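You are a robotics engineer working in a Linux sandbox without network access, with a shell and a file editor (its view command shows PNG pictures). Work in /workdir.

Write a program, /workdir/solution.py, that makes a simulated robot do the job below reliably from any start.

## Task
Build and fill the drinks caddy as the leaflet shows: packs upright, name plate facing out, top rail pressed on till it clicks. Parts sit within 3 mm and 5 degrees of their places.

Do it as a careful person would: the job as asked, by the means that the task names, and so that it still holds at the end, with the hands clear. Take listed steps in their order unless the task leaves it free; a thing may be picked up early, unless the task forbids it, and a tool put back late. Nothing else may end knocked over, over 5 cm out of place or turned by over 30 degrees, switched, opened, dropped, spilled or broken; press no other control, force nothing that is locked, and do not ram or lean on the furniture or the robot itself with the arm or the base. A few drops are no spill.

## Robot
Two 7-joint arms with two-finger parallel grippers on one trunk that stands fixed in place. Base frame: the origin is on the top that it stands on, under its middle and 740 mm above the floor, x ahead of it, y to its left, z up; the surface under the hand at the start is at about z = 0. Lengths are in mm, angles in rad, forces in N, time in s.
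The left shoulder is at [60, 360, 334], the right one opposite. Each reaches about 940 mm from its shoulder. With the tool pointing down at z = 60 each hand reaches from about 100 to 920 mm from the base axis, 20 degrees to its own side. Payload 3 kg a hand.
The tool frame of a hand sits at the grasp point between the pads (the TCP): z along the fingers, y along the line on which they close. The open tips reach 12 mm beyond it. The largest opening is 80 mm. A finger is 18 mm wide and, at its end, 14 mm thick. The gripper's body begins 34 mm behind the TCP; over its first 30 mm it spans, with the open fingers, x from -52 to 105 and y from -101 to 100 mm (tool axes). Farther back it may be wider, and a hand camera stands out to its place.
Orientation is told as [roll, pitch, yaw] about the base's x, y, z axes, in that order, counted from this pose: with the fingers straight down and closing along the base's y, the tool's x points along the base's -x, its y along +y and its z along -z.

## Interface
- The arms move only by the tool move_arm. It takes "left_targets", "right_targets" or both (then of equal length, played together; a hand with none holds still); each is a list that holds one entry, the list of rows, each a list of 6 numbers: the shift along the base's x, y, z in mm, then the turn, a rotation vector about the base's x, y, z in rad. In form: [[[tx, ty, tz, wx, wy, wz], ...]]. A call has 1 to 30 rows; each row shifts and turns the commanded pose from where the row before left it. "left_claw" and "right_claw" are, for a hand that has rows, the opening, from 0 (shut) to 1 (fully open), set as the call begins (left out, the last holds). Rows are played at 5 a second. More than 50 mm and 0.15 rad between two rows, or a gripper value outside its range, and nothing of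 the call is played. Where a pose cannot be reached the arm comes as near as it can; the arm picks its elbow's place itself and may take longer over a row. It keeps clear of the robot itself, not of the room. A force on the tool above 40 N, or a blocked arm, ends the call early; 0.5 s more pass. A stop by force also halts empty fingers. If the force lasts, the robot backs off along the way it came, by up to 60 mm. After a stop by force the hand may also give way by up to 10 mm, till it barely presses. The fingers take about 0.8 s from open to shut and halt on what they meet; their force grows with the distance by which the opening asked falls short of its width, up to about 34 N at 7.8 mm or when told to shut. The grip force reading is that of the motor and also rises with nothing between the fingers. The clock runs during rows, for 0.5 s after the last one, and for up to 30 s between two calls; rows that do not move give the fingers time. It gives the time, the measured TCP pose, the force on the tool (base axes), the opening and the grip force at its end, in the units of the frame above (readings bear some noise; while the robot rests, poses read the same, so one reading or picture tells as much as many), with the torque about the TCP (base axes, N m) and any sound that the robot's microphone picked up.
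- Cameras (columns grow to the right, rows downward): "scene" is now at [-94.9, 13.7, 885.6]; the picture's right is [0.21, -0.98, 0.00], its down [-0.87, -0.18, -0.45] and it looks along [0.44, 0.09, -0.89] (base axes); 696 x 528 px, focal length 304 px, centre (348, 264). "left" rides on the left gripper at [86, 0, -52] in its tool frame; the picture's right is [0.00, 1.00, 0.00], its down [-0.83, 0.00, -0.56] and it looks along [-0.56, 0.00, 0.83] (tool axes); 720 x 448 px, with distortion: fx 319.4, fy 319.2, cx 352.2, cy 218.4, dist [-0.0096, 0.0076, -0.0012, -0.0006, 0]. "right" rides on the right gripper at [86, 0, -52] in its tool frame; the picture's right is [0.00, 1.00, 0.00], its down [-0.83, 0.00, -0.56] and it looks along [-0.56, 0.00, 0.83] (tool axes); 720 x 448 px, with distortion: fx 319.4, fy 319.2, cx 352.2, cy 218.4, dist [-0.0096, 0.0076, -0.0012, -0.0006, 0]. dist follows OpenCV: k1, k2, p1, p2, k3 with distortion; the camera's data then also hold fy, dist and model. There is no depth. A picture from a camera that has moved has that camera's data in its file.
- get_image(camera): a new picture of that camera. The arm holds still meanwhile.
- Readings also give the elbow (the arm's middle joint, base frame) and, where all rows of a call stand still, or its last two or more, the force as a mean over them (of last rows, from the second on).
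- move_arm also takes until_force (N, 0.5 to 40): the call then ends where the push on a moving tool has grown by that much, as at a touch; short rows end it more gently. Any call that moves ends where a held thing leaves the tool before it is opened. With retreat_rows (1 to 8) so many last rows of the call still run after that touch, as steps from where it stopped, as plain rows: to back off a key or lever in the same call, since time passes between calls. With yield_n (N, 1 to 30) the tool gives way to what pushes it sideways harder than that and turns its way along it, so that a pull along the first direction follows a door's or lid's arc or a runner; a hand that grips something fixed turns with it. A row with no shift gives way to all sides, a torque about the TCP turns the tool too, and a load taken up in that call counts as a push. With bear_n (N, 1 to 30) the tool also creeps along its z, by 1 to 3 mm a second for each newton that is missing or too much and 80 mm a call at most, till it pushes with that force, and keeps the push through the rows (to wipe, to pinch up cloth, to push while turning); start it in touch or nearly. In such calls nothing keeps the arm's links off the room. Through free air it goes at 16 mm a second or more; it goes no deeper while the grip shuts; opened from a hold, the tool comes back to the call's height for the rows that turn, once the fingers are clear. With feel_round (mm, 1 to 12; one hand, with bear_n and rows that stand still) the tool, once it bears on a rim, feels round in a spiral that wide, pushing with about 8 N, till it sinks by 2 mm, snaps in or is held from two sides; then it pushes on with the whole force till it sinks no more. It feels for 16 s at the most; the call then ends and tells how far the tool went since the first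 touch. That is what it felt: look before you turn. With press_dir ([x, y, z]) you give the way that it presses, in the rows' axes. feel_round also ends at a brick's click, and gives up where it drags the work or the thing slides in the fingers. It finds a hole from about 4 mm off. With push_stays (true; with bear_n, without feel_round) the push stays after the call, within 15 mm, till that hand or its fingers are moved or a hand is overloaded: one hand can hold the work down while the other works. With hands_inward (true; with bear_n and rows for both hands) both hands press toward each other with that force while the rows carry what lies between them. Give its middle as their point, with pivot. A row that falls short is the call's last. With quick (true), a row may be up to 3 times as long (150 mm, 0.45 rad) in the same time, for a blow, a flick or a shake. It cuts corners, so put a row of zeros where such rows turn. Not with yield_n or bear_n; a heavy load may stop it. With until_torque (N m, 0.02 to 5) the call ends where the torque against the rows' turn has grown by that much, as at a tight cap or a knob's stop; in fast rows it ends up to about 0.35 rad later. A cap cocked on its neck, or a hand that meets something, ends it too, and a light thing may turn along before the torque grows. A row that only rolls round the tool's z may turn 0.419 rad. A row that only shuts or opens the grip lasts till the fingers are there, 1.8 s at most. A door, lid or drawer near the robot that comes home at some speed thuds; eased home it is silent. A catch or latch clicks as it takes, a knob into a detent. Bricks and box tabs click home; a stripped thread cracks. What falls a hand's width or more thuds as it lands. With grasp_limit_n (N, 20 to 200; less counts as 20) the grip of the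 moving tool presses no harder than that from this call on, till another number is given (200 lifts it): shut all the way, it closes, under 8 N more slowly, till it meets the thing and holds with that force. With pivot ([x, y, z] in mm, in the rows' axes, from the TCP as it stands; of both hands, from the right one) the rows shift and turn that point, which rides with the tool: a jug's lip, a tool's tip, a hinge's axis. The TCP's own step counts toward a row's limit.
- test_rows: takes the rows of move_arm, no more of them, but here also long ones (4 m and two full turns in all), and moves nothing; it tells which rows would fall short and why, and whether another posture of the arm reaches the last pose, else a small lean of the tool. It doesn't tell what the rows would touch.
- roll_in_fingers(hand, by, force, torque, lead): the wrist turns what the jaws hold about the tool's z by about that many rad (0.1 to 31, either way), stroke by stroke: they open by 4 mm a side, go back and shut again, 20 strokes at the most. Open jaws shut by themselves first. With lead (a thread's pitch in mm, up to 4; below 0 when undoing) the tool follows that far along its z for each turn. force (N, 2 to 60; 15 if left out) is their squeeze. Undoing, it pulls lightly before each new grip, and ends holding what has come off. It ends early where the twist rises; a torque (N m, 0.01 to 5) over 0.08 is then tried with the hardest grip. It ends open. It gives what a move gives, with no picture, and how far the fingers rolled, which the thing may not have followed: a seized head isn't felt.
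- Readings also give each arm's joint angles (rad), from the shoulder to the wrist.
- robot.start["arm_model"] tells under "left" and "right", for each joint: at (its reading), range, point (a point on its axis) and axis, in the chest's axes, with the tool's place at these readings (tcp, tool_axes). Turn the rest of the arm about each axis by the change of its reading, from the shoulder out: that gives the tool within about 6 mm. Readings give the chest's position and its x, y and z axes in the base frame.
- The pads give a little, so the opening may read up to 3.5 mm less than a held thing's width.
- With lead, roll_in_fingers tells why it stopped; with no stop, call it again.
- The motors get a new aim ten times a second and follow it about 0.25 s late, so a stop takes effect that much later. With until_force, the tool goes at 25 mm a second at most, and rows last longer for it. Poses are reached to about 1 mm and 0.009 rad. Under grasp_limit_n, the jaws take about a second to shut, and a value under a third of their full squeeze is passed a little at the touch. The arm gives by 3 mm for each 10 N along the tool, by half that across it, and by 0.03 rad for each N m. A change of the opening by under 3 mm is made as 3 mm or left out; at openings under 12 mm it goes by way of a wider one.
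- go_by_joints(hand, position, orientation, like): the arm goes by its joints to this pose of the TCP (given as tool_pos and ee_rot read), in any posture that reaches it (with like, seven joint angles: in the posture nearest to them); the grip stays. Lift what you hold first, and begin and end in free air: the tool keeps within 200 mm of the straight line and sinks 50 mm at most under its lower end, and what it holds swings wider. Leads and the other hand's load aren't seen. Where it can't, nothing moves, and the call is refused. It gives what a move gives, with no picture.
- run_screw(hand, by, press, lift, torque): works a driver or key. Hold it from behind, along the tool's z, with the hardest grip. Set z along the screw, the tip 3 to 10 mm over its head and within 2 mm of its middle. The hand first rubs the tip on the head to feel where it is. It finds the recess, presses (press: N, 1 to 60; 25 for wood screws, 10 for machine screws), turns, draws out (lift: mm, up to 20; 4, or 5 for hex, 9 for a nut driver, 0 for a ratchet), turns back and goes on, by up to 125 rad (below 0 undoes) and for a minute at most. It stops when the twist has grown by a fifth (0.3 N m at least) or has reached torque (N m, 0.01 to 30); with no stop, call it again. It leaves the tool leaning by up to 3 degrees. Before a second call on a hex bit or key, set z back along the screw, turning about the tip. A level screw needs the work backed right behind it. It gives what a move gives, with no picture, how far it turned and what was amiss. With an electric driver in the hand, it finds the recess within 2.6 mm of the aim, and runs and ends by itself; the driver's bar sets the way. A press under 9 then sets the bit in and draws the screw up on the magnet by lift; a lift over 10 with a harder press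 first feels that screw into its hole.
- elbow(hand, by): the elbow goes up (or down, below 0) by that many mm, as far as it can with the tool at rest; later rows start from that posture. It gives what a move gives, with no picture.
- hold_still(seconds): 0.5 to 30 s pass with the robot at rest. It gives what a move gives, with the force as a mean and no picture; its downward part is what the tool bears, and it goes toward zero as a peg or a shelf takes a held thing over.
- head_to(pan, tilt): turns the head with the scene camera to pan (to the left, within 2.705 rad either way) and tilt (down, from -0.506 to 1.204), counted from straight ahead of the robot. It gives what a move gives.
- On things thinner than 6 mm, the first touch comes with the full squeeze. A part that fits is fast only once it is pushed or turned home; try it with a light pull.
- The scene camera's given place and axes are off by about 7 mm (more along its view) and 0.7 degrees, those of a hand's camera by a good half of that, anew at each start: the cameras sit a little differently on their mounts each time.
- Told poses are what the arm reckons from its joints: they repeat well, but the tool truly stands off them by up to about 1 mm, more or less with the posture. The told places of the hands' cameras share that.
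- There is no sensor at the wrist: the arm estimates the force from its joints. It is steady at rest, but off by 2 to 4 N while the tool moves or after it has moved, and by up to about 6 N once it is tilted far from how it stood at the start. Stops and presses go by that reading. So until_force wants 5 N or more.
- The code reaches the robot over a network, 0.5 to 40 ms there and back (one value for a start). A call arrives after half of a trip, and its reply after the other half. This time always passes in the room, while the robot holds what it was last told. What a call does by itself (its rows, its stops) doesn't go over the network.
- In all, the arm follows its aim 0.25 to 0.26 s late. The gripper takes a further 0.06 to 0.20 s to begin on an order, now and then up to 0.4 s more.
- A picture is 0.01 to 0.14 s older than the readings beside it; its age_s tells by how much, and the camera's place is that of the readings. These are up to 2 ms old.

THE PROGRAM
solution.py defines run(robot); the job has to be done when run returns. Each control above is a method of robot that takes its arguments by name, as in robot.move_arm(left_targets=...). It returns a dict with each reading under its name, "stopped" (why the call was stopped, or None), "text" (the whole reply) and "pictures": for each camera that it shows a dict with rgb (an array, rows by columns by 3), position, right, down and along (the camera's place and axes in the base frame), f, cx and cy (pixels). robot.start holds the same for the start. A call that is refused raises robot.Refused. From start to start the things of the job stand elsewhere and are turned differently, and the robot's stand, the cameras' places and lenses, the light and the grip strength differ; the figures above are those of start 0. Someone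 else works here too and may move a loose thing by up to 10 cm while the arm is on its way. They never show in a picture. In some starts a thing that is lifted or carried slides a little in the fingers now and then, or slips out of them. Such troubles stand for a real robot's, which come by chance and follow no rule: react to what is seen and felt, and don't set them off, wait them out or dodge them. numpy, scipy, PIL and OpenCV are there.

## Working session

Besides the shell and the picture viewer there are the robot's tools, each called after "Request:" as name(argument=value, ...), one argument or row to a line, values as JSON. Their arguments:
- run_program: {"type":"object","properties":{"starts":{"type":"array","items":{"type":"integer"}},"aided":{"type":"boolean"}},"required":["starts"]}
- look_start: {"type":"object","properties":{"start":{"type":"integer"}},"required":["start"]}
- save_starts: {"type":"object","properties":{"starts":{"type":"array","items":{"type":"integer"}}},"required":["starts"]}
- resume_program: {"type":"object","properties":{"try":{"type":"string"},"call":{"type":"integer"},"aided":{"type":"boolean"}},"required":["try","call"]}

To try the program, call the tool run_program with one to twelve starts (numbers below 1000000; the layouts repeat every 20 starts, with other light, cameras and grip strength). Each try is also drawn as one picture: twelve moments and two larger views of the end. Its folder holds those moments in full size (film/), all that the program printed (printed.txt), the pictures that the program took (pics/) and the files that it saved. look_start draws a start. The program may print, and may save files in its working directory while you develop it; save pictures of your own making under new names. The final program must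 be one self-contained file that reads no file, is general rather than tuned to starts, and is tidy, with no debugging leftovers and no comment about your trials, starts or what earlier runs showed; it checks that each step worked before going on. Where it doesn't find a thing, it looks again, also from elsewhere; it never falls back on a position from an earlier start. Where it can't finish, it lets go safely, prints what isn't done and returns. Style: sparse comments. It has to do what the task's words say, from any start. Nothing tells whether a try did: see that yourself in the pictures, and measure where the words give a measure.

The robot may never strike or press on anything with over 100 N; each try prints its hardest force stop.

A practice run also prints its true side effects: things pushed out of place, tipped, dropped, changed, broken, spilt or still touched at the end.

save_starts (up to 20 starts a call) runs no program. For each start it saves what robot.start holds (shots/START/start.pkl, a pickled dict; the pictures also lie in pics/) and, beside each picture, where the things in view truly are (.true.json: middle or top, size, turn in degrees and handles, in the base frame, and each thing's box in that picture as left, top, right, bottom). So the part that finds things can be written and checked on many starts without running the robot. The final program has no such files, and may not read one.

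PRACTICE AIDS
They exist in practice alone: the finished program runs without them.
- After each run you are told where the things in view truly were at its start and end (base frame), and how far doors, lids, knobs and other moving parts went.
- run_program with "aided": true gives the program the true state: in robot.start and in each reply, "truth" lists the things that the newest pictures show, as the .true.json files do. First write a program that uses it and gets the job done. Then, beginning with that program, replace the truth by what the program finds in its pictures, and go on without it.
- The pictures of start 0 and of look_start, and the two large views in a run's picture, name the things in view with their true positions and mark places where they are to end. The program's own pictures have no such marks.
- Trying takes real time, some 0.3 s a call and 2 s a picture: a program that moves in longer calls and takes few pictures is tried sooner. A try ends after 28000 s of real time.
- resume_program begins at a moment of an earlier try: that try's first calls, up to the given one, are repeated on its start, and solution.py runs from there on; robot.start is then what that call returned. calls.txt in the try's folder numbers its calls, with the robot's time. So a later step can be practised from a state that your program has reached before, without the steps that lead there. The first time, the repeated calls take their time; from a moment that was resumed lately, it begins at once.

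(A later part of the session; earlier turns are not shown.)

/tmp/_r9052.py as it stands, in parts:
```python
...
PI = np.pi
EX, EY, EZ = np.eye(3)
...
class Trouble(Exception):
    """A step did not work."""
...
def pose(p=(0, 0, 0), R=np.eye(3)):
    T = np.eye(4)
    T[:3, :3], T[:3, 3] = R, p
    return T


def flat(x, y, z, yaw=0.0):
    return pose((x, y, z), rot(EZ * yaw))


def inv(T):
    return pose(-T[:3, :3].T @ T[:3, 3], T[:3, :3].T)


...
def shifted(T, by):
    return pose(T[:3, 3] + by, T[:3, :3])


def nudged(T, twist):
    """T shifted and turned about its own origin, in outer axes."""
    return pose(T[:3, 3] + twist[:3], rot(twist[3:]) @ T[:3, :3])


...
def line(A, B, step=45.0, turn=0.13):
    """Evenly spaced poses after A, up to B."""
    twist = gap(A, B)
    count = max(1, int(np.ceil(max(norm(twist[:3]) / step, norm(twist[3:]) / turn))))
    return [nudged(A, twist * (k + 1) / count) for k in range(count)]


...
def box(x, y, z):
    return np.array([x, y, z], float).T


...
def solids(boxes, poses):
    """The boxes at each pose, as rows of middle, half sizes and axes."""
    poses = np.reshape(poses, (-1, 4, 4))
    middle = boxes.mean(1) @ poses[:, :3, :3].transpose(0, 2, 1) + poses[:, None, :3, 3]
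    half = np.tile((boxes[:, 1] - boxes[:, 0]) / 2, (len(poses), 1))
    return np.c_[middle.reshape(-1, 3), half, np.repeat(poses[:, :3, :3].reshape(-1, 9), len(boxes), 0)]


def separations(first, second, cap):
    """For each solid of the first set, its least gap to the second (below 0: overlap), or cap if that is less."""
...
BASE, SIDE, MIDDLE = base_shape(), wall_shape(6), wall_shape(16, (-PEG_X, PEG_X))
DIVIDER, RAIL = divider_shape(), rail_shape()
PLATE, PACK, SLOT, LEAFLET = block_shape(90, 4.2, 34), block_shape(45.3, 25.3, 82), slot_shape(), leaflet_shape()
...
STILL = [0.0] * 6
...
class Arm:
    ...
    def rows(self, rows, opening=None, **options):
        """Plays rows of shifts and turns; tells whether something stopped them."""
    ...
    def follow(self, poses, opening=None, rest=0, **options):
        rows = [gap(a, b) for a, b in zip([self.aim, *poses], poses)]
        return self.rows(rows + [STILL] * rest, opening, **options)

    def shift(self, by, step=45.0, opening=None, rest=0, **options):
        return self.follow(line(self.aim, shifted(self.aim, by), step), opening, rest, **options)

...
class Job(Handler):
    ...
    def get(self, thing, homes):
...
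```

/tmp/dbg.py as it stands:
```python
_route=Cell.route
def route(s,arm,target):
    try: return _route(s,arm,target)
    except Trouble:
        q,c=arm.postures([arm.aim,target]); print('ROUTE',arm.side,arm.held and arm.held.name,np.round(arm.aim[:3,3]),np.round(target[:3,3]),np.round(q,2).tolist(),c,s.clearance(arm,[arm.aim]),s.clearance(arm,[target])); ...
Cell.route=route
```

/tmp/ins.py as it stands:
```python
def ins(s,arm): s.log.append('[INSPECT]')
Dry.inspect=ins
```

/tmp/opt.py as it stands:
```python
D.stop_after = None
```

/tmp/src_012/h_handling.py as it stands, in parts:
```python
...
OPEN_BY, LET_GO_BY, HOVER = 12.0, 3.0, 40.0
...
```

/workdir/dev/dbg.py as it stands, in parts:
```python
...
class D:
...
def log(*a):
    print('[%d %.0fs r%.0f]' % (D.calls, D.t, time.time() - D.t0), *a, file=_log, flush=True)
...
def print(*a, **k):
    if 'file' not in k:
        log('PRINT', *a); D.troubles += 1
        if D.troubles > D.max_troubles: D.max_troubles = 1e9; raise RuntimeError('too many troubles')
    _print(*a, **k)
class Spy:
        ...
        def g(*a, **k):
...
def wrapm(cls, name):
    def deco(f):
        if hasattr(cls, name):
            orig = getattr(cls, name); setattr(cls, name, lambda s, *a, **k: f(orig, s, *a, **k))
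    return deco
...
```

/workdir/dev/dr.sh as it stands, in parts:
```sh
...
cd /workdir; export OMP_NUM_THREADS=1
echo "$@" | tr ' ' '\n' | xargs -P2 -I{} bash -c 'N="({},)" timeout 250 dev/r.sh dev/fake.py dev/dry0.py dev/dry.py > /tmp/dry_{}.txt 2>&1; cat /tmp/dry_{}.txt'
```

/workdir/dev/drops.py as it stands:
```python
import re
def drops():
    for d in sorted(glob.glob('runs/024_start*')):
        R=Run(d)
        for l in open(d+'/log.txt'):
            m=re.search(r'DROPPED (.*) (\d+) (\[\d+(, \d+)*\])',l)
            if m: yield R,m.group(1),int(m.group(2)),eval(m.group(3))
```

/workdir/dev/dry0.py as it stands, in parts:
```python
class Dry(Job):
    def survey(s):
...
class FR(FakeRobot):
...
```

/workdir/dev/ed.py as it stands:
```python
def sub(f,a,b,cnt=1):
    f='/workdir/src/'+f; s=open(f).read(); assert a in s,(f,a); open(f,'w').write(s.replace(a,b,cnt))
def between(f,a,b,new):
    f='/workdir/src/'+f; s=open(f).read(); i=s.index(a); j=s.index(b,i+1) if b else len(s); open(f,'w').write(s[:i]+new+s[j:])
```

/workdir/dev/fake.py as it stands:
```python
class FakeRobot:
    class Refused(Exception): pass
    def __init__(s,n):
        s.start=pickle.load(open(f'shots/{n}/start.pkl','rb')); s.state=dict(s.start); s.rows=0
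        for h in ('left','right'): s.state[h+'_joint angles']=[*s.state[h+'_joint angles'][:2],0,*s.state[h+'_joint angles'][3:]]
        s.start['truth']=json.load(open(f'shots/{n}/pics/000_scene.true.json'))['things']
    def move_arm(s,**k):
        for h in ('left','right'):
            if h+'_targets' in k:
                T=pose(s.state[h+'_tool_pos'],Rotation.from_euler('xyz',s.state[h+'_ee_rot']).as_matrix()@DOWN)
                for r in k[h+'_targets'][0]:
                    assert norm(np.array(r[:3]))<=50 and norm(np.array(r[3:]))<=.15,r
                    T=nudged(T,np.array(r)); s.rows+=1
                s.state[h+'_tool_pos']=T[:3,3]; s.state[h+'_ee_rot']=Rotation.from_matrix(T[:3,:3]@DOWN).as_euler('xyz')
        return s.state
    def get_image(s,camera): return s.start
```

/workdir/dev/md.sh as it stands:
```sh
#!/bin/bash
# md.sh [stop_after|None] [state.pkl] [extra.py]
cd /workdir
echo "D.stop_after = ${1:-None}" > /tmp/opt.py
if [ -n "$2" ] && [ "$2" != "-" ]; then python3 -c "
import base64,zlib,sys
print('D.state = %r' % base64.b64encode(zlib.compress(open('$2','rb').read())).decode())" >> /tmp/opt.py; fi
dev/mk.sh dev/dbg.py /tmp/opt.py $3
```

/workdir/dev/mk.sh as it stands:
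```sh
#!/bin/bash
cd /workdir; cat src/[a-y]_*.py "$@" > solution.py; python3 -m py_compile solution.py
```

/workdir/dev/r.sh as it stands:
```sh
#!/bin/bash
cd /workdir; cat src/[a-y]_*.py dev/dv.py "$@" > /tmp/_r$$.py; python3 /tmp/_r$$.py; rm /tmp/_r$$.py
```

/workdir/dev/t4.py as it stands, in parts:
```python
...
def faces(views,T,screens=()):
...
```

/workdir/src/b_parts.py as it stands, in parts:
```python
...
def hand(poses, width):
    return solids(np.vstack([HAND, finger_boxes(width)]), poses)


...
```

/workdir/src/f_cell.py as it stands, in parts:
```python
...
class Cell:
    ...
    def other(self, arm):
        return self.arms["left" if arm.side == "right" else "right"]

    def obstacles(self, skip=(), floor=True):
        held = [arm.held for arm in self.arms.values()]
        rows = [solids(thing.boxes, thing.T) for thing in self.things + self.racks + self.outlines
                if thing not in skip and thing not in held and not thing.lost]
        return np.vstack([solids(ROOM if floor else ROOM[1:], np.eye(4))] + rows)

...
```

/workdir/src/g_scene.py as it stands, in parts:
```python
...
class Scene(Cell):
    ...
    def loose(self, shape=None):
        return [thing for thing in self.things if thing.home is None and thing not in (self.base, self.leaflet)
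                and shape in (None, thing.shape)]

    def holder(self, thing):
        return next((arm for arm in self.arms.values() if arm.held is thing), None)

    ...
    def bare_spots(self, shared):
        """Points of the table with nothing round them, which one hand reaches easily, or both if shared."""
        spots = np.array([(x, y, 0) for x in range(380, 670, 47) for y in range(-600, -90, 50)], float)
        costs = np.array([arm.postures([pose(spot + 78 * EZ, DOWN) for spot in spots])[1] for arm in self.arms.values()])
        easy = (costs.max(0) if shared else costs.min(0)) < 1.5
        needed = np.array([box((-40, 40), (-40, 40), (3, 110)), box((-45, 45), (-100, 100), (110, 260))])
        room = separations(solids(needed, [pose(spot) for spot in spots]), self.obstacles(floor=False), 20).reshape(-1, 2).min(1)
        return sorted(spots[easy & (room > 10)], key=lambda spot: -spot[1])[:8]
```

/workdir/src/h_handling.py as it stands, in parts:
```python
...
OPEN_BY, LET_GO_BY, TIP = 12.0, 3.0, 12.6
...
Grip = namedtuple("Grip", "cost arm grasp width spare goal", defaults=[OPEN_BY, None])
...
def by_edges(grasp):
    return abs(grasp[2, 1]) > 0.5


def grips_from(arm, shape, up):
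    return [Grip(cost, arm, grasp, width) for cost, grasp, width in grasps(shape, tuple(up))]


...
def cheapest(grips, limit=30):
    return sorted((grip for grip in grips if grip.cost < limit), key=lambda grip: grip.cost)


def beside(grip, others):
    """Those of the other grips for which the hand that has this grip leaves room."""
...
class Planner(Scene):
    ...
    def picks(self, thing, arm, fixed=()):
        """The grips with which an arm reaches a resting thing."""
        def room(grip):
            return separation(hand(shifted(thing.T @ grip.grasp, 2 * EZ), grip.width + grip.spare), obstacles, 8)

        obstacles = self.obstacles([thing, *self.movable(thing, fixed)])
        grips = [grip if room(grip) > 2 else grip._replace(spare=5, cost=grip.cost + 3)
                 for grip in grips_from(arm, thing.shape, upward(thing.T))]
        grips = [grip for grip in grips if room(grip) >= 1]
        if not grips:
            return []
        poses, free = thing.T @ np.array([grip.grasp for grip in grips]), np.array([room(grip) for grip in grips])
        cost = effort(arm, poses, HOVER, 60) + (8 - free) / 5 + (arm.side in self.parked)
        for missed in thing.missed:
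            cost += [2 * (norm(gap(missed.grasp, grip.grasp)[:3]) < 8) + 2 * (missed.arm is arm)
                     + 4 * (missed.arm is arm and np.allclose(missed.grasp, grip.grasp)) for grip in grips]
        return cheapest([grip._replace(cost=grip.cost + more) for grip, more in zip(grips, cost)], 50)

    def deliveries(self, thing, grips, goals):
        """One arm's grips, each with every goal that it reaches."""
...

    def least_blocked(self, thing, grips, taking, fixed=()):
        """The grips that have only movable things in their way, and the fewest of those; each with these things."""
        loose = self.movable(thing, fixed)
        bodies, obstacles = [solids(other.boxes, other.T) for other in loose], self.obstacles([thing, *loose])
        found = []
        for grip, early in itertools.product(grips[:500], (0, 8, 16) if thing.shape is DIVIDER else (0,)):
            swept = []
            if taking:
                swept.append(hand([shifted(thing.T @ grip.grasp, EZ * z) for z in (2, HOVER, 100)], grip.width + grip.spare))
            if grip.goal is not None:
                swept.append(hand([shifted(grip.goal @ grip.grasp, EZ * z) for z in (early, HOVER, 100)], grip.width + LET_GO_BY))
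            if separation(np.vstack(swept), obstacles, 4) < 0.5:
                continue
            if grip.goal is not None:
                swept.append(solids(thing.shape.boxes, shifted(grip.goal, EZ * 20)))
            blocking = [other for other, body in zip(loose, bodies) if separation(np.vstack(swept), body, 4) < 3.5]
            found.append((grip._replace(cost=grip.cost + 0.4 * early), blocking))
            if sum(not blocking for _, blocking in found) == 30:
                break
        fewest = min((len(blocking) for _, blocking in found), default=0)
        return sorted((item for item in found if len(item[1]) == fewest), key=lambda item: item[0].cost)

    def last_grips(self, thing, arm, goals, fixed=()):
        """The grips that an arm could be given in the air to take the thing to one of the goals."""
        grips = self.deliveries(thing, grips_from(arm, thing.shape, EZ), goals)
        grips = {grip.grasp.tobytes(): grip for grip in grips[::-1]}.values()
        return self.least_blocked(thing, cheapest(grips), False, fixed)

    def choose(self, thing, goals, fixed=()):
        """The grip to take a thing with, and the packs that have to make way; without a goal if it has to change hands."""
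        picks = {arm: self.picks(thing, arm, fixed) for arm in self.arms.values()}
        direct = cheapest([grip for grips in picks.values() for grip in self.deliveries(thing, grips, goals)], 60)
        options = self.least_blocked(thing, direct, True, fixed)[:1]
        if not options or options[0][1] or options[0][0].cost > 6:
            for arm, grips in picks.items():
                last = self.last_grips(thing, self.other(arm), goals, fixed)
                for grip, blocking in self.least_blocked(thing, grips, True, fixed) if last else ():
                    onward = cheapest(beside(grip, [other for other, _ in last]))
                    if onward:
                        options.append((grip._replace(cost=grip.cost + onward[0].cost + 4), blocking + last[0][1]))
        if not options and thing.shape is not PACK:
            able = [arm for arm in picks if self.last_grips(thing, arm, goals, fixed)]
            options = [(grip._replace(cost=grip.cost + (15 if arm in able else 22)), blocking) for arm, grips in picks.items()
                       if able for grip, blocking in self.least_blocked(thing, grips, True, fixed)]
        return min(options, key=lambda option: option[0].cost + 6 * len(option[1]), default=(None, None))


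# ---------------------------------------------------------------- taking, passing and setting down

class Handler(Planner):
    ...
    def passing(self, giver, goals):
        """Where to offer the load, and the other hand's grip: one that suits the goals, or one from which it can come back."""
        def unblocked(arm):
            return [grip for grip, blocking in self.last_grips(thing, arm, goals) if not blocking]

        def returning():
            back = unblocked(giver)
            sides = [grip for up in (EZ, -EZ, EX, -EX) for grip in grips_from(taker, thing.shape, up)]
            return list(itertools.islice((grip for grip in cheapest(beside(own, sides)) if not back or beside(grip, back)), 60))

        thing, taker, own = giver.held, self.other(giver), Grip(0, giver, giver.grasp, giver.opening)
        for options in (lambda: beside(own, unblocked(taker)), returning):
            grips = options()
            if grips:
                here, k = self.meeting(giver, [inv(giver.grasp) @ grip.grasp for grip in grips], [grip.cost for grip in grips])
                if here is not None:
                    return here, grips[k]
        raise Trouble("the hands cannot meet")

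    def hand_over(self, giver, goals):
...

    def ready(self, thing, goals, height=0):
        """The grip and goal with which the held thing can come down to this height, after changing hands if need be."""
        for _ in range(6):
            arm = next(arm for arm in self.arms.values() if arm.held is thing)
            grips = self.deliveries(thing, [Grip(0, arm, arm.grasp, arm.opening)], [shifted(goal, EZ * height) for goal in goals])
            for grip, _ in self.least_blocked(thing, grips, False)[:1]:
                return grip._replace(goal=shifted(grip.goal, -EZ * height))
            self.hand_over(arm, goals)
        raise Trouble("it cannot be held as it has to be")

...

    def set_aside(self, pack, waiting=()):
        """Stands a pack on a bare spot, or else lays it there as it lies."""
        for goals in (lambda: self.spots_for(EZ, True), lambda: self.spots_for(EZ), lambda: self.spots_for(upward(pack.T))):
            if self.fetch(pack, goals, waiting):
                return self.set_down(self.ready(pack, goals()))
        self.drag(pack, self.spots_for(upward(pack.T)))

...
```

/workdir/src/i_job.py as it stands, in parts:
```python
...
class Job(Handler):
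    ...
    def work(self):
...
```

```bash
cd /workdir; cat > /tmp/e.py <<'EOF'
from ed import *
sub('h_handling.py','''        return cheapest([grip._replace(cost=grip.cost + more) for grip, more in zip(grips, cost)], 50)
''','''        grips = cheapest([grip._replace(cost=grip.cost + more) for grip, more in zip(grips, cost)], 50)
        # Of pinches that differ only in depth and skew, the best will do.
        return cheapest({tuple(grip.grasp[0].round(2)) if by_edges(grip.grasp) else k: grip for k, grip in enumerate(grips[::-1])}.values(), 50)
''')
sub('h_handling.py','''            able = [arm for arm in picks if self.last_grips(thing, arm, goals, fixed)]
            options = [(grip._replace(cost=grip.cost + (15 if arm in able else 22)), blocking) for arm, grips in picks.items()
                       if able for grip, blocking in self.least_blocked(thing, grips, True, fixed)]
''','''            able = [arm for arm in picks if self.last_grips(thing, arm, goals, fixed)]
            for arm, grips in picks.items() if able else ():
                back = self.free_last_grips(thing, arm, goals)
                options += itertools.islice(((grip._replace(cost=grip.cost + (15 if arm in able else 22)), blocking)
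                                             for grip, blocking in self.least_blocked(thing, grips, True, fixed)
                                             if any(self.relays(thing, grip, back))), 1)
''')
sub('h_handling.py','''    def choose(self''','''    def free_last_grips(self, thing, arm, goals):
        return [grip for grip, blocking in self.last_grips(thing, arm, goals) if not blocking]

    def relays(self, thing, own, back):
        """The other hand's grips beside this one that leave room for one of the grips to take the thing back with."""
        sides = [grip for up in (EZ, -EZ, EX, -EX) for grip in grips_from(self.other(own.arm), thing.shape, up)]
        return (grip for grip in cheapest(beside(own, sides)) if not back or beside(grip, back))

    def choose(self''')
between('h_handling.py','''        def unblocked(arm):''','''            grips = options()''','''        thing, taker, own = giver.held, self.other(giver), Grip(0, giver, giver.grasp, giver.opening)
        for options in (lambda: beside(own, self.free_last_grips(thing, taker, goals)),
                        lambda: list(itertools.islice(self.relays(thing, own, self.free_last_grips(thing, giver, goals)), 60))):
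''')
EOF
PYTHONPATH=dev python3 /tmp/e.py; cat > dev/slip.py <<'EOF'

# ---- test: let parts fall after lifting them
D.max_troubles = 40; D.rng = None; D.dropped = {}
DROPS = {PLATE: 1, SIDE: 1, MIDDLE: 1, DIVIDER: 2, PACK: 2, RAIL: 1}
@wrapm(Job, 'take')
def _(o, s, thing, grip):
    r = o(s, thing, grip); arm = grip.arm
    if D.rng is None: D.rng = np.random.default_rng(int(abs(s.base.T[0, 3]) * 1000))
    rng = D.rng; done = D.dropped.setdefault(thing.shape, [])
    if not r or thing in done or len(done) >= DROPS[thing.shape] or rng.random() > {DIVIDER: .6, PACK: .4, SIDE: .7}.get(thing.shape, 1): return r
    done.append(thing); T = arm.T @ inv(arm.grasp)
    side = rng.uniform(2, 8) * rng.choice([-1, 1]) * (1 + (thing.shape in (PACK, MIDDLE)))
    tw = np.r_[T[:3, 1] * side + T[:3, 0] * rng.normal() * 4 + EZ * rng.uniform(-12, 10), T[:3, 0] * rng.normal() * 0.1 * (1 + 1.5 * (thing.shape is PACK)) + EZ * rng.normal() * 0.04]
    arm.follow(line(arm.aim, nudged(arm.aim, tw)), rest=1)
    arm.held = None; thing.T = arm.T @ inv(arm.grasp); thing.lost = True
    arm.rows([STILL], arm.opening + 14); arm.shift(EZ * 30)
    log('DROPPED', thing.name, tw.round(2))
    raise Trouble('test drop')
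EOF
export OMP_NUM_THREADS=1 NOFIND=1
SEL="[23,15,3]" timeout 560 dev/r.sh dev/fake.py dev/dry0.py dev/rv.py dev/drops.py dev/tfall.py /tmp/ins.py dev/tplan.py; dev/dr.sh 8 9;  dev/md.sh 7 - dev/slip.py
```

```text
3 middle wall [17.2 89.6] 13s *mid(0.2 x-118 y12 sk0.00 sp12 c11)<H0,0>>0.2;0 
15 top rail [ 18.6 -75.5] 30s *top/L(0.3 x40 y6 sk0.00 sp12 c7)<H0,0>>0.4;0 
23 top rail [17.9 77. ] 13s *top/L(0.3 x-40 y6 sk0.00 sp12 c7)<H0,0>>0.4;0 
Trying again: it cannot be held as it has to be
FAIL
8 rows 1508 80s coc(0.2;c0)>asidenam(0.6;c4)>0.6;1 lon/L(0.2,x-28;c4)>0.2;0 lon/L(0.6;c2)>0.6;0 mid/L(0.2;c3)>0.2;0 div/L(0.4;c4)>0.4;0 div/L(0.4;c6)>0.4;0 div/L(0.2;c2)>0.2;0 div(0.4;c4)>0.4;0 cha(0.2;c1)>asidediv/L(0.4;c5)<H0,0><H0,0><H0,0><H0,0><H0,0><H0,0>
Trying again: the chai lay where no grip suited it
FAIL
9 rows 1435 111s coc/L(0.0;c0)>asidenam(0.4;c3)>0.4;0 lon/L(0.2,x-28;c4)>0.2;0 lon/L(0.6;c3)>0.6;0 mid/L(0.2;c2)>0.2;0 div/L(0.2;c2)>0.2;0 div(0.2;c3)>0.2;0 div(0.4;c2)>0.4;0 cha(0.2;c1)>asidediv/L(0.4;c4)>0.4;0 div/L(0.2;c3)>0.2;0 mal/L(0.4;c1)>0.4;0 cof/L(0.2;c0)>0.2;0 ber/L(0.2;c1)>0.2;0 cha/L(0.2;c1)>aside
```

```bash
cd /workdir; cat > /tmp/t.py <<'EOF'
snap=lambda views,shape,T,*a,**k:T
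fit=lambda views,shape,T,*a,**k:T
support=lambda *a,**k:1
def P(T): return np.r_[T[:3, 3], np.degrees(Rotation.from_matrix(T[:3, :3]).as_euler('xyz'))].round(1)
n=int(os.environ['N']); r=FR(n); j=Dry(r); j.n=n; j.log=[]; j.alt=0; j.flip=1; j.face=0; j.survey()
def put(name,shape,homes):
    t=[t for t in j.loose() if t.name==name][0]; t.home=homes[0]; t.T=j.base.T@t.home
print(P(j.base.T))
for step in j.todo[:3]:
    for t in step: put(*t)
def show(th,task):
    goals=j.goals(task[2])
    for arm in j.arms.values():
        d=j.deliveries(th,grips_from(arm,th.shape,EZ),goals); l=j.last_grips(th,arm,goals)
        print(task[0],P(goals[0])[:2],arm.side,len(d),len(l),[(round(g.cost,1),round(g.grasp[0,3]),round(np.arccos(-g.grasp[2,2]*.9999),1),len(b)) for g,b in l[:4]])
for task in j.todo[3]: show(j.loose(DIVIDER)[0],task)
for t in j.todo[3]: put(*t)
for task in j.todo[4]:
    th=[t for t in j.loose() if t.name==task[0]][0]; show(th,task)
    for t in j.todo[4]:
        if t is not task: put(*t)
    print('  with the others:'); show(th,task)
    for t in j.things:
        if t.shape is PACK and t.home is not None: t.home=None; t.T=flat(600,-500,0)
EOF
export OMP_NUM_THREADS=1; for n in 8 9; do N=$n dev/r.sh dev/fake.py dev/dry0.py /tmp/t.py | sed 's/np.float64//g' > /tmp/o$n.txt & done; wait; cat /tmp/o8.txt /tmp/o9.txt
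```

```text
[258. 196.   0.   0.   0. 178.]
divider [369.9 192.1] left 48 30 [((1.1), -23, (0.2), 0), ((1.1), 23, (0.2), 0), ((1.2), 23, (0.2), 0), ((1.2), -23, (0.2), 0)]
divider [369.9 192.1] right 40 30 [((0.9), 23, (0.0), 0), ((0.9), -23, (0.0), 0), ((1.0), 23, (0.0), 0), ((1.0), -23, (0.0), 0)]
divider [314. 194.] left 42 30 [((1.2), -23, (0.2), 0), ((1.2), 23, (0.2), 0), ((1.3), 23, (0.4), 0), ((1.3), -23, (0.4), 0)]
divider [314. 194.] right 18 30 [((1.7), -23, (0.2), 0), ((1.7), 23, (0.2), 0), ((1.9), 23, (0.0), 0), ((1.9), -23, (0.0), 0)]
divider [258. 196.] left 18 30 [((1.3), 23, (0.4), 0), ((1.3), -23, (0.4), 0), ((1.6), -23, (0.2), 0), ((1.6), 23, (0.2), 0)]
divider [258. 196.] right 6 14 [((3.8), 23, (0.2), 0), ((3.8), -23, (0.2), 0), ((7.0), 23, (0.2), 0), ((7.0), -23, (0.2), 0)]
divider [202. 198.] left 14 26 [((1.8), -23, (0.4), 0), ((1.8), 23, (0.4), 0), ((2.7), 23, (0.4), 0), ((2.7), -23, (0.4), 0)]
divider [202. 198.] right 0 0 []
divider [146.1 199.9] left 14 26 [((3.4), 23, (0.4), 0), ((3.4), -23, (0.4), 0), ((3.6), 23, (0.4), 0), ((3.6), -23, (0.4), 0)]
divider [146.1 199.9] right 4 4 [((11.2), -23, (0.6), 0), ((11.2), 23, (0.6), 0), ((11.2), 23, (0.6), 0), ((11.2), -23, (0.6), 0)]
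berry [341.1 170.1] left 108 30 [((0.6), 0, (0.2), 0), ((0.6), 0, (0.2), 0), ((0.6), 0, (0.2), 0), ((0.6), 0, (0.2), 0)]
berry [341.1 170.1] right 96 30 [((0.6), 0, (0.2), 0), ((0.6), 0, (0.2), 0), ((0.6), 0, (0.2), 0), ((0.6), 0, (0.2), 0)]
  with the others:
berry [341.1 170.1] left 108 18 [((0.6), 0, (0.2), 0), ((0.6), 0, (0.2), 0), ((0.6), 0, (0.2), 0), ((0.6), 0, (0.2), 0)]
berry [341.1 170.1] right 96 18 [((0.6), 0, (0.2), 0), ((0.6), 0, (0.2), 0), ((0.6), 0, (0.2), 0), ((0.6), 0, (0.2), 0)]
coffee [285.2 172. ] left 68 30 [((0.1), 0, (0.2), 0), ((0.1), 0, (0.2), 0), ((0.1), 0, (0.2), 0), ((0.1), 0, (0.2), 0)]
coffee [285.2 172. ] right 56 30 [((0.4), 0, (0.4), 0), ((0.4), 0, (0.4), 0), ((0.4), 0, (0.4), 0), ((0.4), 0, (0.4), 0)]
  with the others:
coffee [285.2 172. ] left 68 20 [((0.1), 0, (0.2), 0), ((0.1), 0, (0.2), 0), ((0.1), 0, (0.2), 0), ((0.1), 0, (0.2), 0)]
coffee [285.2 172. ] right 56 16 [((0.4), 0, (0.4), 0), ((0.4), 0, (0.4), 0), ((0.6), 0, (0.2), 0), ((0.6), 0, (0.2), 0)]
chai [229.2 174. ] left 56 30 [((0.4), 0, (0.4), 0), ((0.4), 0, (0.4), 0), ((0.4), 0, (0.4), 0), ((0.4), 0, (0.4), 0)]
chai [229.2 174. ] right 32 26 [((1.1), 0, (0.6), 0), ((1.1), 0, (0.6), 0), ((1.4), 0, (0.8), 0), ((1.4), 0, (0.8), 0)]
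  with the others:
chai [229.2 174. ] left 56 14 [((0.4), 0, (0.4), 0), ((0.4), 0, (0.4), 0), ((0.9), 0, (0.4), 0), ((0.9), 0, (0.4), 0)]
chai [229.2 174. ] right 32 6 [((1.5), 0, (0.4), 0), ((1.5), 0, (0.4), 0), ((1.6), 0, (0.6), 0), ((1.6), 0, (0.6), 0)]
malt [173.2 175.9] left 40 30 [((1.5), 0, (0.6), 0), ((1.5), 0, (0.6), 0), ((1.5), 0, (0.6), 0), ((1.5), 0, (0.6), 0)]
malt [173.2 175.9] right 16 6 [((2.7), 0, (0.8), 0), ((2.7), 0, (0.8), 0), ((3.3), 0, (0.6), 0), ((3.3), 0, (0.6), 0)]
  with the others:
malt [173.2 175.9] left 40 2 [((1.5), 0, (0.6), 0), ((1.5), 0, (0.6), 0)]
malt [173.2 175.9] right 16 2 [((3.3), 0, (0.6), 0), ((3.3), 0, (0.6), 0)]
[ 322.  213.    0.    0.    0. -178.]
divider [433.9 216.9] left 48 30 [((1.0), -23, (0.2), 0), ((1.0), 23, (0.2), 0), ((1.1), -23, (0.2), 0), ((1.1), 23, (0.2), 0)]
divider [433.9 216.9] right 32 30 [((0.9), 23, (0.0), 0), ((0.9), -23, (0.0), 0), ((0.9), 23, (0.0), 0), ((0.9), -23, (0.0), 0)]
divider [378. 215.] left 48 30 [((1.1), 23, (0.2), 0), ((1.1), -23, (0.2), 0), ((1.2), 23, (0.2), 0), ((1.2), -23, (0.2), 0)]
divider [378. 215.] right 36 30 [((0.9), 23, (0.0), 0), ((0.9), -23, (0.0), 0), ((1.0), -23, (0.2), 0), ((1.0), 23, (0.2), 0)]
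divider [322. 213.] left 34 30 [((1.2), -23, (0.2), 0), ((1.2), 23, (0.2), 0), ((1.3), 23, (0.4), 0), ((1.3), -23, (0.4), 0)]
divider [322. 213.] right 16 30 [((1.4), -23, (0.2), 0), ((1.4), 23, (0.2), 0), ((2.0), 23, (0.0), 0), ((2.0), -23, (0.0), 0)]
divider [266. 211.] left 18 30 [((1.3), 23, (0.4), 0), ((1.3), -23, (0.4), 0), ((1.8), 23, (0.2), 0), ((1.8), -23, (0.2), 0)]
divider [266. 211.] right 8 20 [((3.6), -23, (0.2), 0), ((3.6), 23, (0.2), 0), ((5.4), 23, (0.4), 0), ((5.4), -23, (0.4), 0)]
divider [210.1 209.1] left 14 26 [((2.0), 23, (0.4), 0), ((2.0), -23, (0.4), 0), ((2.8), -23, (0.4), 0), ((2.8), 23, (0.4), 0)]
divider [210.1 209.1] right 0 0 []
berry [406.8 192.9] left 104 30 [((0.6), 0, (0.2), 0), ((0.6), 0, (0.2), 0), ((0.6), 0, (0.2), 0), ((0.6), 0, (0.2), 0)]
berry [406.8 192.9] right 100 30 [((0.5), 0, (0.0), 0), ((0.5), 0, (0.0), 0), ((0.6), 0, (0.2), 0), ((0.6), 0, (0.2), 0)]
  with the others:
berry [406.8 192.9] left 104 14 [((0.6), 0, (0.2), 0), ((0.6), 0, (0.2), 0), ((0.6), 0, (0.2), 0), ((0.6), 0, (0.2), 0)]
berry [406.8 192.9] right 100 14 [((0.5), 0, (0.0), 0), ((0.5), 0, (0.0), 0), ((0.6), 0, (0.2), 0), ((0.6), 0, (0.2), 0)]
coffee [350.8 191. ] left 108 30 [((0.1), 0, (0.2), 0), ((0.1), 0, (0.2), 0), ((0.1), 0, (0.2), 0), ((0.1), 0, (0.2), 0)]
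coffee [350.8 191. ] right 92 30 [((0.1), 0, (0.2), 0), ((0.1), 0, (0.2), 0), ((0.1), 0, (0.2), 0), ((0.1), 0, (0.2), 0)]
  with the others:
coffee [350.8 191. ] left 108 20 [((0.1), 0, (0.2), 0), ((0.1), 0, (0.2), 0), ((0.1), 0, (0.2), 0), ((0.1), 0, (0.2), 0)]
coffee [350.8 191. ] right 92 20 [((0.1), 0, (0.2), 0), ((0.1), 0, (0.2), 0), ((0.1), 0, (0.2), 0), ((0.1), 0, (0.2), 0)]
chai [294.8 189. ] left 68 30 [((0.1), 0, (0.2), 0), ((0.1), 0, (0.2), 0), ((0.1), 0, (0.2), 0), ((0.1), 0, (0.2), 0)]
chai [294.8 189. ] right 56 30 [((0.4), 0, (0.4), 0), ((0.4), 0, (0.4), 0), ((0.4), 0, (0.4), 0), ((0.4), 0, (0.4), 0)]
  with the others:
chai [294.8 189. ] left 68 18 [((0.1), 0, (0.2), 0), ((0.1), 0, (0.2), 0), ((0.1), 0, (0.2), 0), ((0.1), 0, (0.2), 0)]
chai [294.8 189. ] right 56 14 [((0.4), 0, (0.4), 0), ((0.4), 0, (0.4), 0), ((0.7), 0, (0.2), 0), ((0.7), 0, (0.2), 0)]
malt [238.9 187.1] left 58 30 [((1.0), 0, (0.4), 0), ((1.0), 0, (0.4), 0), ((1.0), 0, (0.4), 0), ((1.0), 0, (0.4), 0)]
malt [238.9 187.1] right 36 22 [((1.7), 0, (0.6), 0), ((1.7), 0, (0.6), 0), ((1.7), 0, (0.6), 0), ((1.7), 0, (0.6), 0)]
  with the others:
malt [238.9 187.1] left 58 8 [((1.0), 0, (0.4), 0), ((1.0), 0, (0.4), 0), ((1.3), 0, (0.6), 0), ((1.3), 0, (0.6), 0)]
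malt [238.9 187.1] right 36 4 [((1.7), 0, (0.6), 0), ((1.7), 0, (0.6), 0), ((2.2), 0, (0.4), 0), ((2.2), 0, (0.4), 0)]
```

```bash
cd /workdir; cat > /tmp/t.py <<'EOF'
snap=lambda views,shape,T,*a,**k:T
fit=lambda views,shape,T,*a,**k:T
support=lambda *a,**k:1
def P(T): return np.r_[T[:3, 3], np.degrees(Rotation.from_matrix(T[:3, :3]).as_euler('xyz'))].round(1)
n=int(os.environ['N']); r=FR(n); j=Dry(r); j.n=n; j.log=[]; j.alt=0; j.flip=1; j.face=0
def show(s,th,goals):
    print(''.join(s.log)); print([(t.name,P(t.T)[[0,1,2,5]].tolist()) for t in s.things if t.shape is PACK or t.shape is DIVIDER]); print('goal',P(goals[0]))
    for arm in s.arms.values():
        d=s.deliveries(th,grips_from(arm,th.shape,EZ),goals); l=s.last_grips(th,arm,goals); p=s.picks(th,arm)
        print(arm.side,len(p),len(d),len(l),[(round(g.cost,1),P(g.grasp).tolist(),[x.name for x in b]) for g,b in l[:4]])
        if arm.held: print(P(arm.grasp), [(g.cost,[x.name for x in b]) for g,b in s.least_blocked(th,s.deliveries(th,[Grip(0,arm,arm.grasp,arm.opening)],[shifted(g,19.5*EZ) for g in goals]),False)], len(s.deliveries(th,[Grip(0,arm,arm.grasp,arm.opening)],goals)))
    os._exit(0)
def sa(s,pack,waiting=()):
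    if not waiting: sys.stdout.reconfigure(write_through=True); show(s,pack,s.goals(s.todo[0][0][2]))
    return Job.set_aside(s,pack,waiting)
Dry.set_aside=sa
_ready=Job.ready
def ready(s,th,goals,h=0): s.g=goals; return _ready(s,th,goals,h)
Dry.ready=ready
def ho(s,giver,goals): sys.stdout.reconfigure(write_through=True); show(s,giver.held,goals)
if n==8: Dry.hand_over=ho
j.work()
EOF
export OMP_NUM_THREADS=1; for n in 8 9; do N=$n PYTHONUNBUFFERED=1 dev/r.sh dev/fake.py dev/dry0.py /tmp/t.py | sed 's/np.float64//g' > /tmp/o$n.txt & done; wait; cat /tmp/o8.txt /tmp/o9.txt
```

```text
coc(0.2;c0)>asidenam(0.6;c4)>0.6;1 lon/L(0.2,x-28;c4)>0.2;0 lon/L(0.6;c2)>0.6;0 mid/L(0.2;c3)>0.2;0 div/L(0.4;c4)>0.4;0 div/L(0.4;c6)>0.4;0 div/L(0.2;c2)>0.2;0 div(0.4;c4)>0.4;0 cha(0.2;c1)>asidediv/L(0.4;c5)
[('divider', [314.0, 194.0, 18.0, 88.0]), ('divider', [369.9, 192.1, 18.0, 88.0]), ('divider', [202.0, 198.0, 18.0, -92.0]), ('divider', [258.0, 196.0, 18.0, -92.0]), ('divider', [318.0, -55.0, 10.0, 90.0]), ('orange', [457.0, -92.0, 10.0, -123.0]), ('cocoa', [568.0, -250.0, 0.0, 0.0]), ('lemon', [446.0, -233.0, 10.0, -90.0]), ('mint', [420.0, -23.0, 10.0, 106.0]), ('berry', [380.0, -233.0, 10.0, -90.0]), ('coffee', [503.0, -143.0, 23.0, 0.0]), ('chai', [662.0, -150.0, 0.0, 90.0]), ('malt', [420.0, 40.0, 10.0, -90.0])]
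goal [146.1 199.9  18.    0.    0.  -92. ]
left 22 14 26 [((3.4), [23.0, 0.0, 41.5, 180.0, -21.8, 180.0], []), ((3.4), [-23.0, 0.0, 41.5, 180.0, -21.8, -0.0], []), ((3.6), [23.0, 0.0, 41.5, 180.0, 21.8, -0.0], []), ((3.6), [-23.0, 0.0, 41.5, 180.0, 21.8, 180.0], [])]
[-23.    0.   41.5 180.  -21.8  -0. ] [] 1
right 23 4 4 [((11.2), [-23.0, 0.0, 41.5, 180.0, -34.4, -0.0], []), ((11.2), [23.0, 0.0, 41.5, 180.0, -34.4, 180.0], []), ((11.2), [23.0, 0.0, 41.5, 180.0, 34.4, -0.0], []), ((11.2), [-23.0, 0.0, 41.5, 180.0, 34.4, 180.0], [])]
coc/L(0.0;c0)>asidenam(0.4;c3)>0.4;0 lon/L(0.2,x-28;c4)>0.2;0 lon/L(0.6;c3)>0.6;0 mid/L(0.2;c2)>0.2;0 div/L(0.2;c2)>0.2;0 div(0.2;c3)>0.2;0 div(0.4;c2)>0.4;0 cha(0.2;c1)>asidediv/L(0.4;c4)>0.4;0 div/L(0.2;c3)>0.2;0 mal/L(0.4;c1)>0.4;0 cof/L(0.2;c0)>0.2;0 ber/L(0.2;c1)>0.2;0 
[('divider', [322.0, 213.0, 18.0, 92.0]), ('divider', [433.9, 216.9, 18.0, 92.0]), ('divider', [266.0, 211.0, 18.0, 92.0]), ('divider', [378.0, 215.0, 18.0, 92.0]), ('divider', [210.1, 209.1, 18.0, 92.0]), ('orange', [446.0, -89.0, 10.0, -90.0]), ('cocoa', [568.0, -150.0, 0.0, 0.0]), ('lemon', [492.1, -262.1, 13.0, 86.0]), ('mint', [362.0, -15.0, 10.0, -171.0]), ('berry', [406.8, 192.9, 18.0, -178.0]), ('coffee', [350.8, 191.0, 18.0, 2.0]), ('chai', [662.0, -150.0, 0.0, 90.0]), ('malt', [238.9, 187.1, 18.0, 2.0])]
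goal [ 294.8  189.    18.     0.     0.  -178. ]
left 10 68 18 [((0.1), [0.0, 0.0, 72.0, 180.0, 11.5, -0.0], []), ((0.1), [0.0, 0.0, 72.0, 180.0, 11.5, 180.0], []), ((0.1), [0.0, 0.0, 72.0, 180.0, -11.5, 180.0], []), ((0.1), [0.0, 0.0, 72.0, 180.0, -11.5, -0.0], [])]
right 8 56 14 [((0.4), [0.0, 0.0, 72.0, 180.0, -21.8, -0.0], []), ((0.4), [0.0, 0.0, 72.0, 180.0, -21.8, 180.0], []), ((0.7), [0.0, 0.0, 72.0, 180.0, -11.5, -0.0], []), ((0.7), [0.0, 0.0, 72.0, 180.0, -11.5, 180.0], [])]/tmp/_r10616.py:2347: UserWarning: Gimbal lock detected. Setting third angle to zero since it is not possible to uniquely determine all angles.
  def ho(s,giver,goals): sys.stdout.reconfigure(write_through=True); show(s,giver.held,goals)
```

```bash
cd /workdir; cat > /tmp/e.py <<'EOF'
from ed import *
sub('h_handling.py','''    def least_blocked(self, thing, grips, taking, fixed=()):''','''    def least_blocked(self, thing, grips, taking, fixed=(), leeway=0):''')
sub('h_handling.py','''                swept.append(hand([shifted(grip.goal @ grip.grasp, EZ * z) for z in (early, HOVER, 100)], grip.width + LET_GO_BY))
''','''                heights = (early + leeway, HOVER, 100 - leeway)
                swept.append(hand([shifted(grip.goal @ grip.grasp, EZ * z) for z in heights], grip.width + LET_GO_BY))
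''')
between('h_handling.py','    def ready(self','    def set_aside(','''    def ready(self, thing, goals, leeway=0):
        """The grip and goal with which the held thing can come within leeway above a goal, after changing hands if need be."""
        for _ in range(6):
            arm = self.holder(thing)
            grips = self.deliveries(thing, [Grip(0, arm, arm.grasp, arm.opening)], goals)
            for grip, _ in self.least_blocked(thing, grips, False, leeway=leeway)[:1]:
                return grip
            self.hand_over(arm, goals)
        raise Trouble("it cannot be held as it has to be")

    def spots_for(self, up, shared=False):
        """Poses for a pack on the bare table, with its side `up` on top and room for a hand across its wide faces."""
        R = Rotation.align_vectors([EZ], [up])[0].as_matrix()
        rest = pose(-R @ (0, 0, 41) + EZ * (np.abs(up) @ (PACK.hi - PACK.lo) / 2), R)
        spots = [flat(*spot, yaw) for spot in self.bare_spots(shared) for yaw in np.arange(8) * PI / 4]
        room = separations(solids(np.array([box((-75, 75), (-105, 105), (105, 260))]), spots), self.obstacles(), 10)
        return [spot @ rest for spot, free in zip(spots, room) if free > 5]

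''')
sub('g_scene.py','''        needed = np.array([box((-40, 40), (-40, 40), (3, 110)), box((-45, 45), (-100, 100), (110, 260))])
        room = separations(solids(needed, [pose(spot) for spot in spots]), self.obstacles(floor=False), 20).reshape(-1, 2).min(1)
''','''        needed = np.array([box((-40, 40), (-40, 40), (3, 110)), box((-75, 75), (-100, 100), (110, 260))])
        room = separations(solids(needed, [pose(spot) for spot in spots]), self.obstacles(floor=False), 20).reshape(-1, 2).min(1)
''')
EOF
PYTHONPATH=dev python3 /tmp/e.py; sed -i 's/timeout 250/timeout 400/' dev/dr.sh; dev/dr.sh 8 9 14 15 | cut -c1-900
```

```text
8 rows 2100 170s coc(0.2;c0)>asidenam(0.6;c4)>0.6;1 lon/L(0.2,x-28;c4)>0.2;0 lon/L(0.6;c2)>0.6;0 mid/L(0.2;c3)>0.2;0 div/L(0.4;c4)>0.4;0 div/L(0.4;c6)>0.4;0 div/L(0.2;c2)>0.2;0 div(0.4;c4)>0.4;0 cha(0.2;c0)>asidediv/L(0.4;c5)>0.4;1 mal/L(0.6;c2)>0.6;0 cof/L(0.2;c6)<H0,0>>0.4;0 ber(0.2;c1)>0.2;0 cha(0.0;c0)>asidecha(0.4;c2)>0.4;1 min/L(0.6;c5)>0.6;1 lem/L(0.6;c2)>0.6;0 coc/L(0.4;c1)>0.4;0 ora/L(0.2;c1)>0.2;0 top/L(0.4;c1)>0.4;0 
9 rows 1993 220s coc/L(0.0;c0)>asidenam(0.4;c3)>0.4;0 lon/L(0.2,x-28;c4)>0.2;0 lon/L(0.6;c3)>0.6;0 mid/L(0.2;c2)>0.2;0 div/L(0.2;c2)>0.2;0 div(0.2;c3)>0.2;0 div(0.4;c2)>0.4;0 cha(0.2;c0)>asidediv/L(0.4;c4)>0.4;0 div/L(0.2;c3)>0.2;0 mal/L(0.4;c1)>0.4;0 cha(0.2;c2)>0.2;0 cof(0.2;c0)>0.2;0 ber(0.2;c1)>0.2;0 min/L(0.6;c3)>0.6;0 lem/L(0.4;c7)<H0,0>>0.6;0 coc(0.2;c0)>0.2;0 ora(0.0;c1)>0.0;0 top/L(0.2;c1)>0.2;0 
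14 rows 1904 194s ber/L(0.0;c1)>asidenam(0.8,x32;c8)>0.8;1 lon/L(0.2,x-28;c3)>0.2;0 lon/L(0.6;c2)>0.6;0 mid/L(0.2;c2)>0.2;0 div(0.4;c3)>0.4;0 div(0.4;c3)>0.4;1 div(0.2;c1)>0.2;0 min(0.0;c0)>asidediv(0.2;c1)>0.2;0 div(0.2;c1)>0.2;0 ber/L(0.2;c2)>0.2;0 cof/L(0.2;c0)>0.2;0 cha/L(0.2;c0)>0.2;0 mal/L(0.2;c1)>0.2;0 ora/L(0.4;c3)>0.4;1 coc/L(0.4;c1)>0.4;0 lem/L(0.2;c0)>0.2;0 min/L(0.2;c1)>0.2;0 top/L(0.2;c0)>0.2;0 
15 rows 2126 235s ber/L(0.0;c0)>asidenam(0.8,x32;c8)>0.8;1 lon/L(0.2,x-28;c3)>0.2;0 lon/L(0.6;c2)>0.6;0 mid/L(0.2;c2)>0.2;0 div(0.4;c3)>0.4;0 div(0.4;c3)>0.4;1 div(0.4;c2)>0.4;0 min(0.0;c0)>asidediv(0.4;c2)>0.4;0 div(0.2;c1)>0.2;0 ber/L(0.2;c2)>0.2;0 cof/L(0.2;c0)>0.2;0 mal/L(0.2;c1)>0.2;0 ora/L(0.0;c0)>asidecha/L(0.4;c2)>asidecha(0.0;c2)>0.0;0 ora/L(0.4;c3)>0.4;0 coc/L(0.4;c1)>0.4;0 lem/L(0.2;c0)>0.2;0 min/L(0.2;c1)>0.2;0 top/L(0.2;c0)>0.2;0 
```

```bash
cd /workdir; dev/md.sh 6 - dev/slip.py
```

```text
(no output)
```

Request:
run_program(
  starts=[66,62,68],
  aided=true,
)

```text
start 66: the program ran to its end; ended at 307 s after 113 calls; force stops 0; side effects: none; picture: runs/025_start66/film.png
truly, at the start (base frame, mm): caddy base middle [243.0, 84.0, 9.0], turned 155.0 degrees; long side middle [229.0, 412.0, 37.0], turned -90.0 degrees; long side middle [294.0, 412.0, 37.0], turned -90.0 degrees; thick middle wall middle [364.0, 412.0, 44.0], turned -90.0 degrees; dark divider middle [226.0, -155.0, 33.0], turned 0.0 degrees; dark divider middle [226.0, -295.0, 33.0], turned 0.0 degrees; dark divider middle [272.0, -155.0, 33.0], turned 0.0 degrees; dark divider middle [272.0, -295.0, 33.0], turned 0.0 degrees; dark divider middle [318.0, -155.0, 33.0], turned 0.0 degrees; name plate middle [318.0, -295.0, 27.0], turned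 -90.0 degrees; orange drink pack middle [443.0, -46.0, 41.0], turned -7.0 degrees; cocoa drink pack middle [363.0, -261.0, 51.0], turned 18.0 degrees; lemon drink pack middle [524.0, -318.0, 13.0], turned -85.0 degrees; mint drink pack middle [469.0, -184.0, 51.0], turned -68.0 degrees; berry drink pack middle [371.0, -325.0, 51.0], turned 77.0 degrees; coffee drink pack middle [446.0, -261.0, 51.0], turned -90.0 degrees
truly, at the end (base frame, mm): caddy base middle [243.0, 84.0, 9.0], turned 155.0 degrees; long side middle [229.0, 412.0, 37.0], turned -90.0 degrees; long side middle [294.0, 412.0, 37.0], turned -90.0 degrees; thick middle wall middle [364.0, 412.0, 44.0], turned -90.0 degrees; dark divider middle [226.0, -155.0, 33.0], turned 0.0 degrees; dark divider middle [226.0, -295.0, 33.0], turned 0.0 degrees; dark divider middle [272.0, -155.0, 33.0], turned 0.0 degrees; dark divider middle [272.0, -295.0, 33.0], turned 0.0 degrees; dark divider middle [318.0, -155.0, 33.0], turned 0.0 degrees; name plate middle [292.0, -292.0, 17.0], turned -90.0 degrees; orange drink pack middle [443.0, -46.0, 41.0], turned -7.0 degrees; cocoa drink pack middle [569.0, -200.0, 41.0], turned -90.0 degrees; lemon drink pack middle [524.0, -318.0, 13.0], turned -85.0 degrees; mint drink pack middle [469.0, -184.0, 51.0], turned -68.0 degrees; berry drink pack middle [371.0, -325.0, 51.0], turned 77.0 degrees; coffee drink pack middle [446.0, -261.0, 51.0], turned -90.0 degrees
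Trying again: test drop
Trying again: no grip suits it
Trying again: no grip suits it
Trying again: no grip suits it
Trying again: no grip suits it
Trying again: no grip suits it
Trying again: debug stop
Giving up: debug stop
Not done: name plate, long side, long side, middle wall, divider, divider, divider, divider, divider, berry, coffee, chai, malt, orange, cocoa, lemon, mint, top rail

start 62: the program ran to its end; ended at 725 s after 286 calls; force stops 1, the hardest at 40 N; side effects: none; picture: runs/025_start62/film.png
truly, at the start (base frame, mm): caddy base middle [246.0, 75.0, 9.0], turned -6.0 degrees; long side middle [231.0, 393.0, 37.0], turned -87.0 degrees; long side middle [296.0, 396.0, 37.0], turned -87.0 degrees; thick middle wall middle [366.0, 400.0, 44.0], turned -87.0 degrees; dark divider middle [224.0, -155.0, 33.0], turned 0.0 degrees; dark divider middle [225.0, -295.0, 33.0], turned 0.0 degrees; dark divider middle [270.0, -154.0, 33.0], turned 0.0 degrees; dark divider middle [271.0, -294.0, 33.0], turned 0.0 degrees; dark divider middle [316.0, -154.0, 33.0], turned 0.0 degrees; name plate middle [317.0, -294.0, 27.0], turned -90.0 degrees; orange drink pack middle [412.0, -51.0, 41.0], turned -4.0 degrees; cocoa drink pack middle [379.0, -260.0, 51.0], turned -90.0 degrees; lemon drink pack middle [445.0, -331.0, 51.0], turned -90.0 degrees; mint drink pack middle [378.0, -116.0, 51.0], turned -90.0 degrees; berry drink pack middle [379.0, -332.0, 51.0], turned -90.0 degrees; coffee drink pack middle [445.0, -259.0, 51.0], turned -90.0 degrees
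truly, at the end (base frame, mm): caddy base middle [244.0, 75.0, 9.0], turned -6.0 degrees; long side middle [249.0, 116.0, 37.0], turned 174.0 degrees; long side middle [315.0, 339.0, 20.0], turned -87.0 degrees; thick middle wall middle [365.0, 399.0, 44.0], turned -87.0 degrees; dark divider middle [224.0, -155.0, 33.0], turned 0.0 degrees; dark divider middle [225.0, -295.0, 33.0], turned 0.0 degrees; dark divider middle [270.0, -154.0, 33.0], turned 0.0 degrees; dark divider middle [271.0, -294.0, 33.0], turned 0.0 degrees; dark divider middle [316.0, -154.0, 33.0], turned 0.0 degrees; name plate middle [237.0, 15.0, 27.0], turned -6.0 degrees; orange drink pack middle [412.0, -51.0, 41.0], turned -4.0 degrees; cocoa drink pack middle [379.0, -260.0, 51.0], turned -90.0 degrees; lemon drink pack middle [445.0, -331.0, 51.0], turned -90.0 degrees; mint drink pack middle [378.0, -116.0, 51.0], turned -90.0 degrees; berry drink pack middle [567.0, -250.0, 41.0], turned -180.0 degrees; coffee drink pack middle [445.0, -259.0, 51.0], turned -90.0 degrees
Trying again: test drop
Trying again: it stopped 13 mm above its place
Trying again: it stopped 6 mm above its place
Trying again: test drop
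Looking again: the long side is missing
Trying again: the long side lay where no grip suited it
Trying again: the long side lay where no grip suited it
Trying again: debug stop
Trying again: debug stop
Trying again: debug stop
Trying again: debug stop
Trying again: debug stop
Giving up: debug stop
Not done: long side, middle wall, divider, divider, divider, divider, divider, berry, coffee, chai, malt, orange, cocoa, lemon, mint, top rail

start 68: the program ran to its end; ended at 2267 s after 691 calls; force stops 0; side effects: none; picture: runs/025_start68/film.png
truly, at the start (base frame, mm): caddy base middle [258.0, 196.0, 9.0], turned 178.0 degrees; long side middle [233.0, 507.0, 37.0], turned -90.0 degrees; long side middle [298.0, 507.0, 37.0], turned -90.0 degrees; thick middle wall middle [368.0, 508.0, 44.0], turned -90.0 degrees; dark divider middle [226.0, -55.0, 33.0], turned 0.0 degrees; dark divider middle [226.0, -195.0, 33.0], turned 0.0 degrees; dark divider middle [272.0, -55.0, 33.0], turned 0.0 degrees; dark divider middle [272.0, -195.0, 33.0], turned 0.0 degrees; dark divider middle [318.0, -55.0, 33.0], turned 0.0 degrees; name plate middle [318.0, -195.0, 27.0], turned -90.0 degrees; orange drink pack middle [457.0, -92.0, 51.0], turned -123.0 degrees; cocoa drink pack middle [396.0, -165.0, 51.0], turned 37.0 degrees; lemon drink pack middle [446.0, -233.0, 51.0], turned -90.0 degrees; mint drink pack middle [420.0, -23.0, 51.0], turned 106.0 degrees; berry drink pack middle [380.0, -233.0, 51.0], turned -90.0 degrees; coffee drink pack middle [544.0, -143.0, 23.0], turned 0.0 degrees
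truly, at the end (base frame, mm): caddy base middle [257.0, 196.0, 9.0], turned 178.0 degrees; long side middle [233.0, 507.0, 37.0], turned -90.0 degrees; long side middle [298.0, 507.0, 37.0], turned -90.0 degrees; thick middle wall middle [368.0, 508.0, 44.0], turned -90.0 degrees; dark divider middle [226.0, -55.0, 33.0], turned 0.0 degrees; dark divider middle [226.0, -195.0, 33.0], turned 0.0 degrees; dark divider middle [272.0, -55.0, 33.0], turned 0.0 degrees; dark divider middle [272.0, -195.0, 33.0], turned 0.0 degrees; dark divider middle [318.0, -55.0, 33.0], turned 0.0 degrees; name plate middle [260.0, 257.0, 27.0], turned 178.0 degrees; orange drink pack middle [457.0, -92.0, 51.0], turned -123.0 degrees; cocoa drink pack middle [569.0, -251.0, 41.0], turned 0.0 degrees; lemon drink pack middle [474.0, -351.0, 41.0], turned 180.0 degrees; mint drink pack middle [420.0, -23.0, 51.0], turned 106.0 degrees; berry drink pack middle [568.0, -351.0, 41.0], turned 180.0 degrees; coffee drink pack middle [544.0, -143.0, 23.0], turned 0.0 degrees
Trying again: test drop
Trying again: the name plate is the wrong way round
Trying again: it cannot be held as it has to be
Trying again: it cannot be held as it has to be
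Trying again: it cannot be held as it has to be
Trying again: the name plate is the wrong way round
Trying again: the name plate is the wrong way round
Trying again: the name plate is the wrong way round
Trying again: it cannot be held as it has to be
Trying again: the name plate is the wrong way round
Trying again: debug stop
Giving up: debug stop
Not done: name plate, long side, long side, middle wall, divider, divider, divider, divider, divider, berry, coffee, chai, malt, orange, cocoa, lemon, mint, top rail
```

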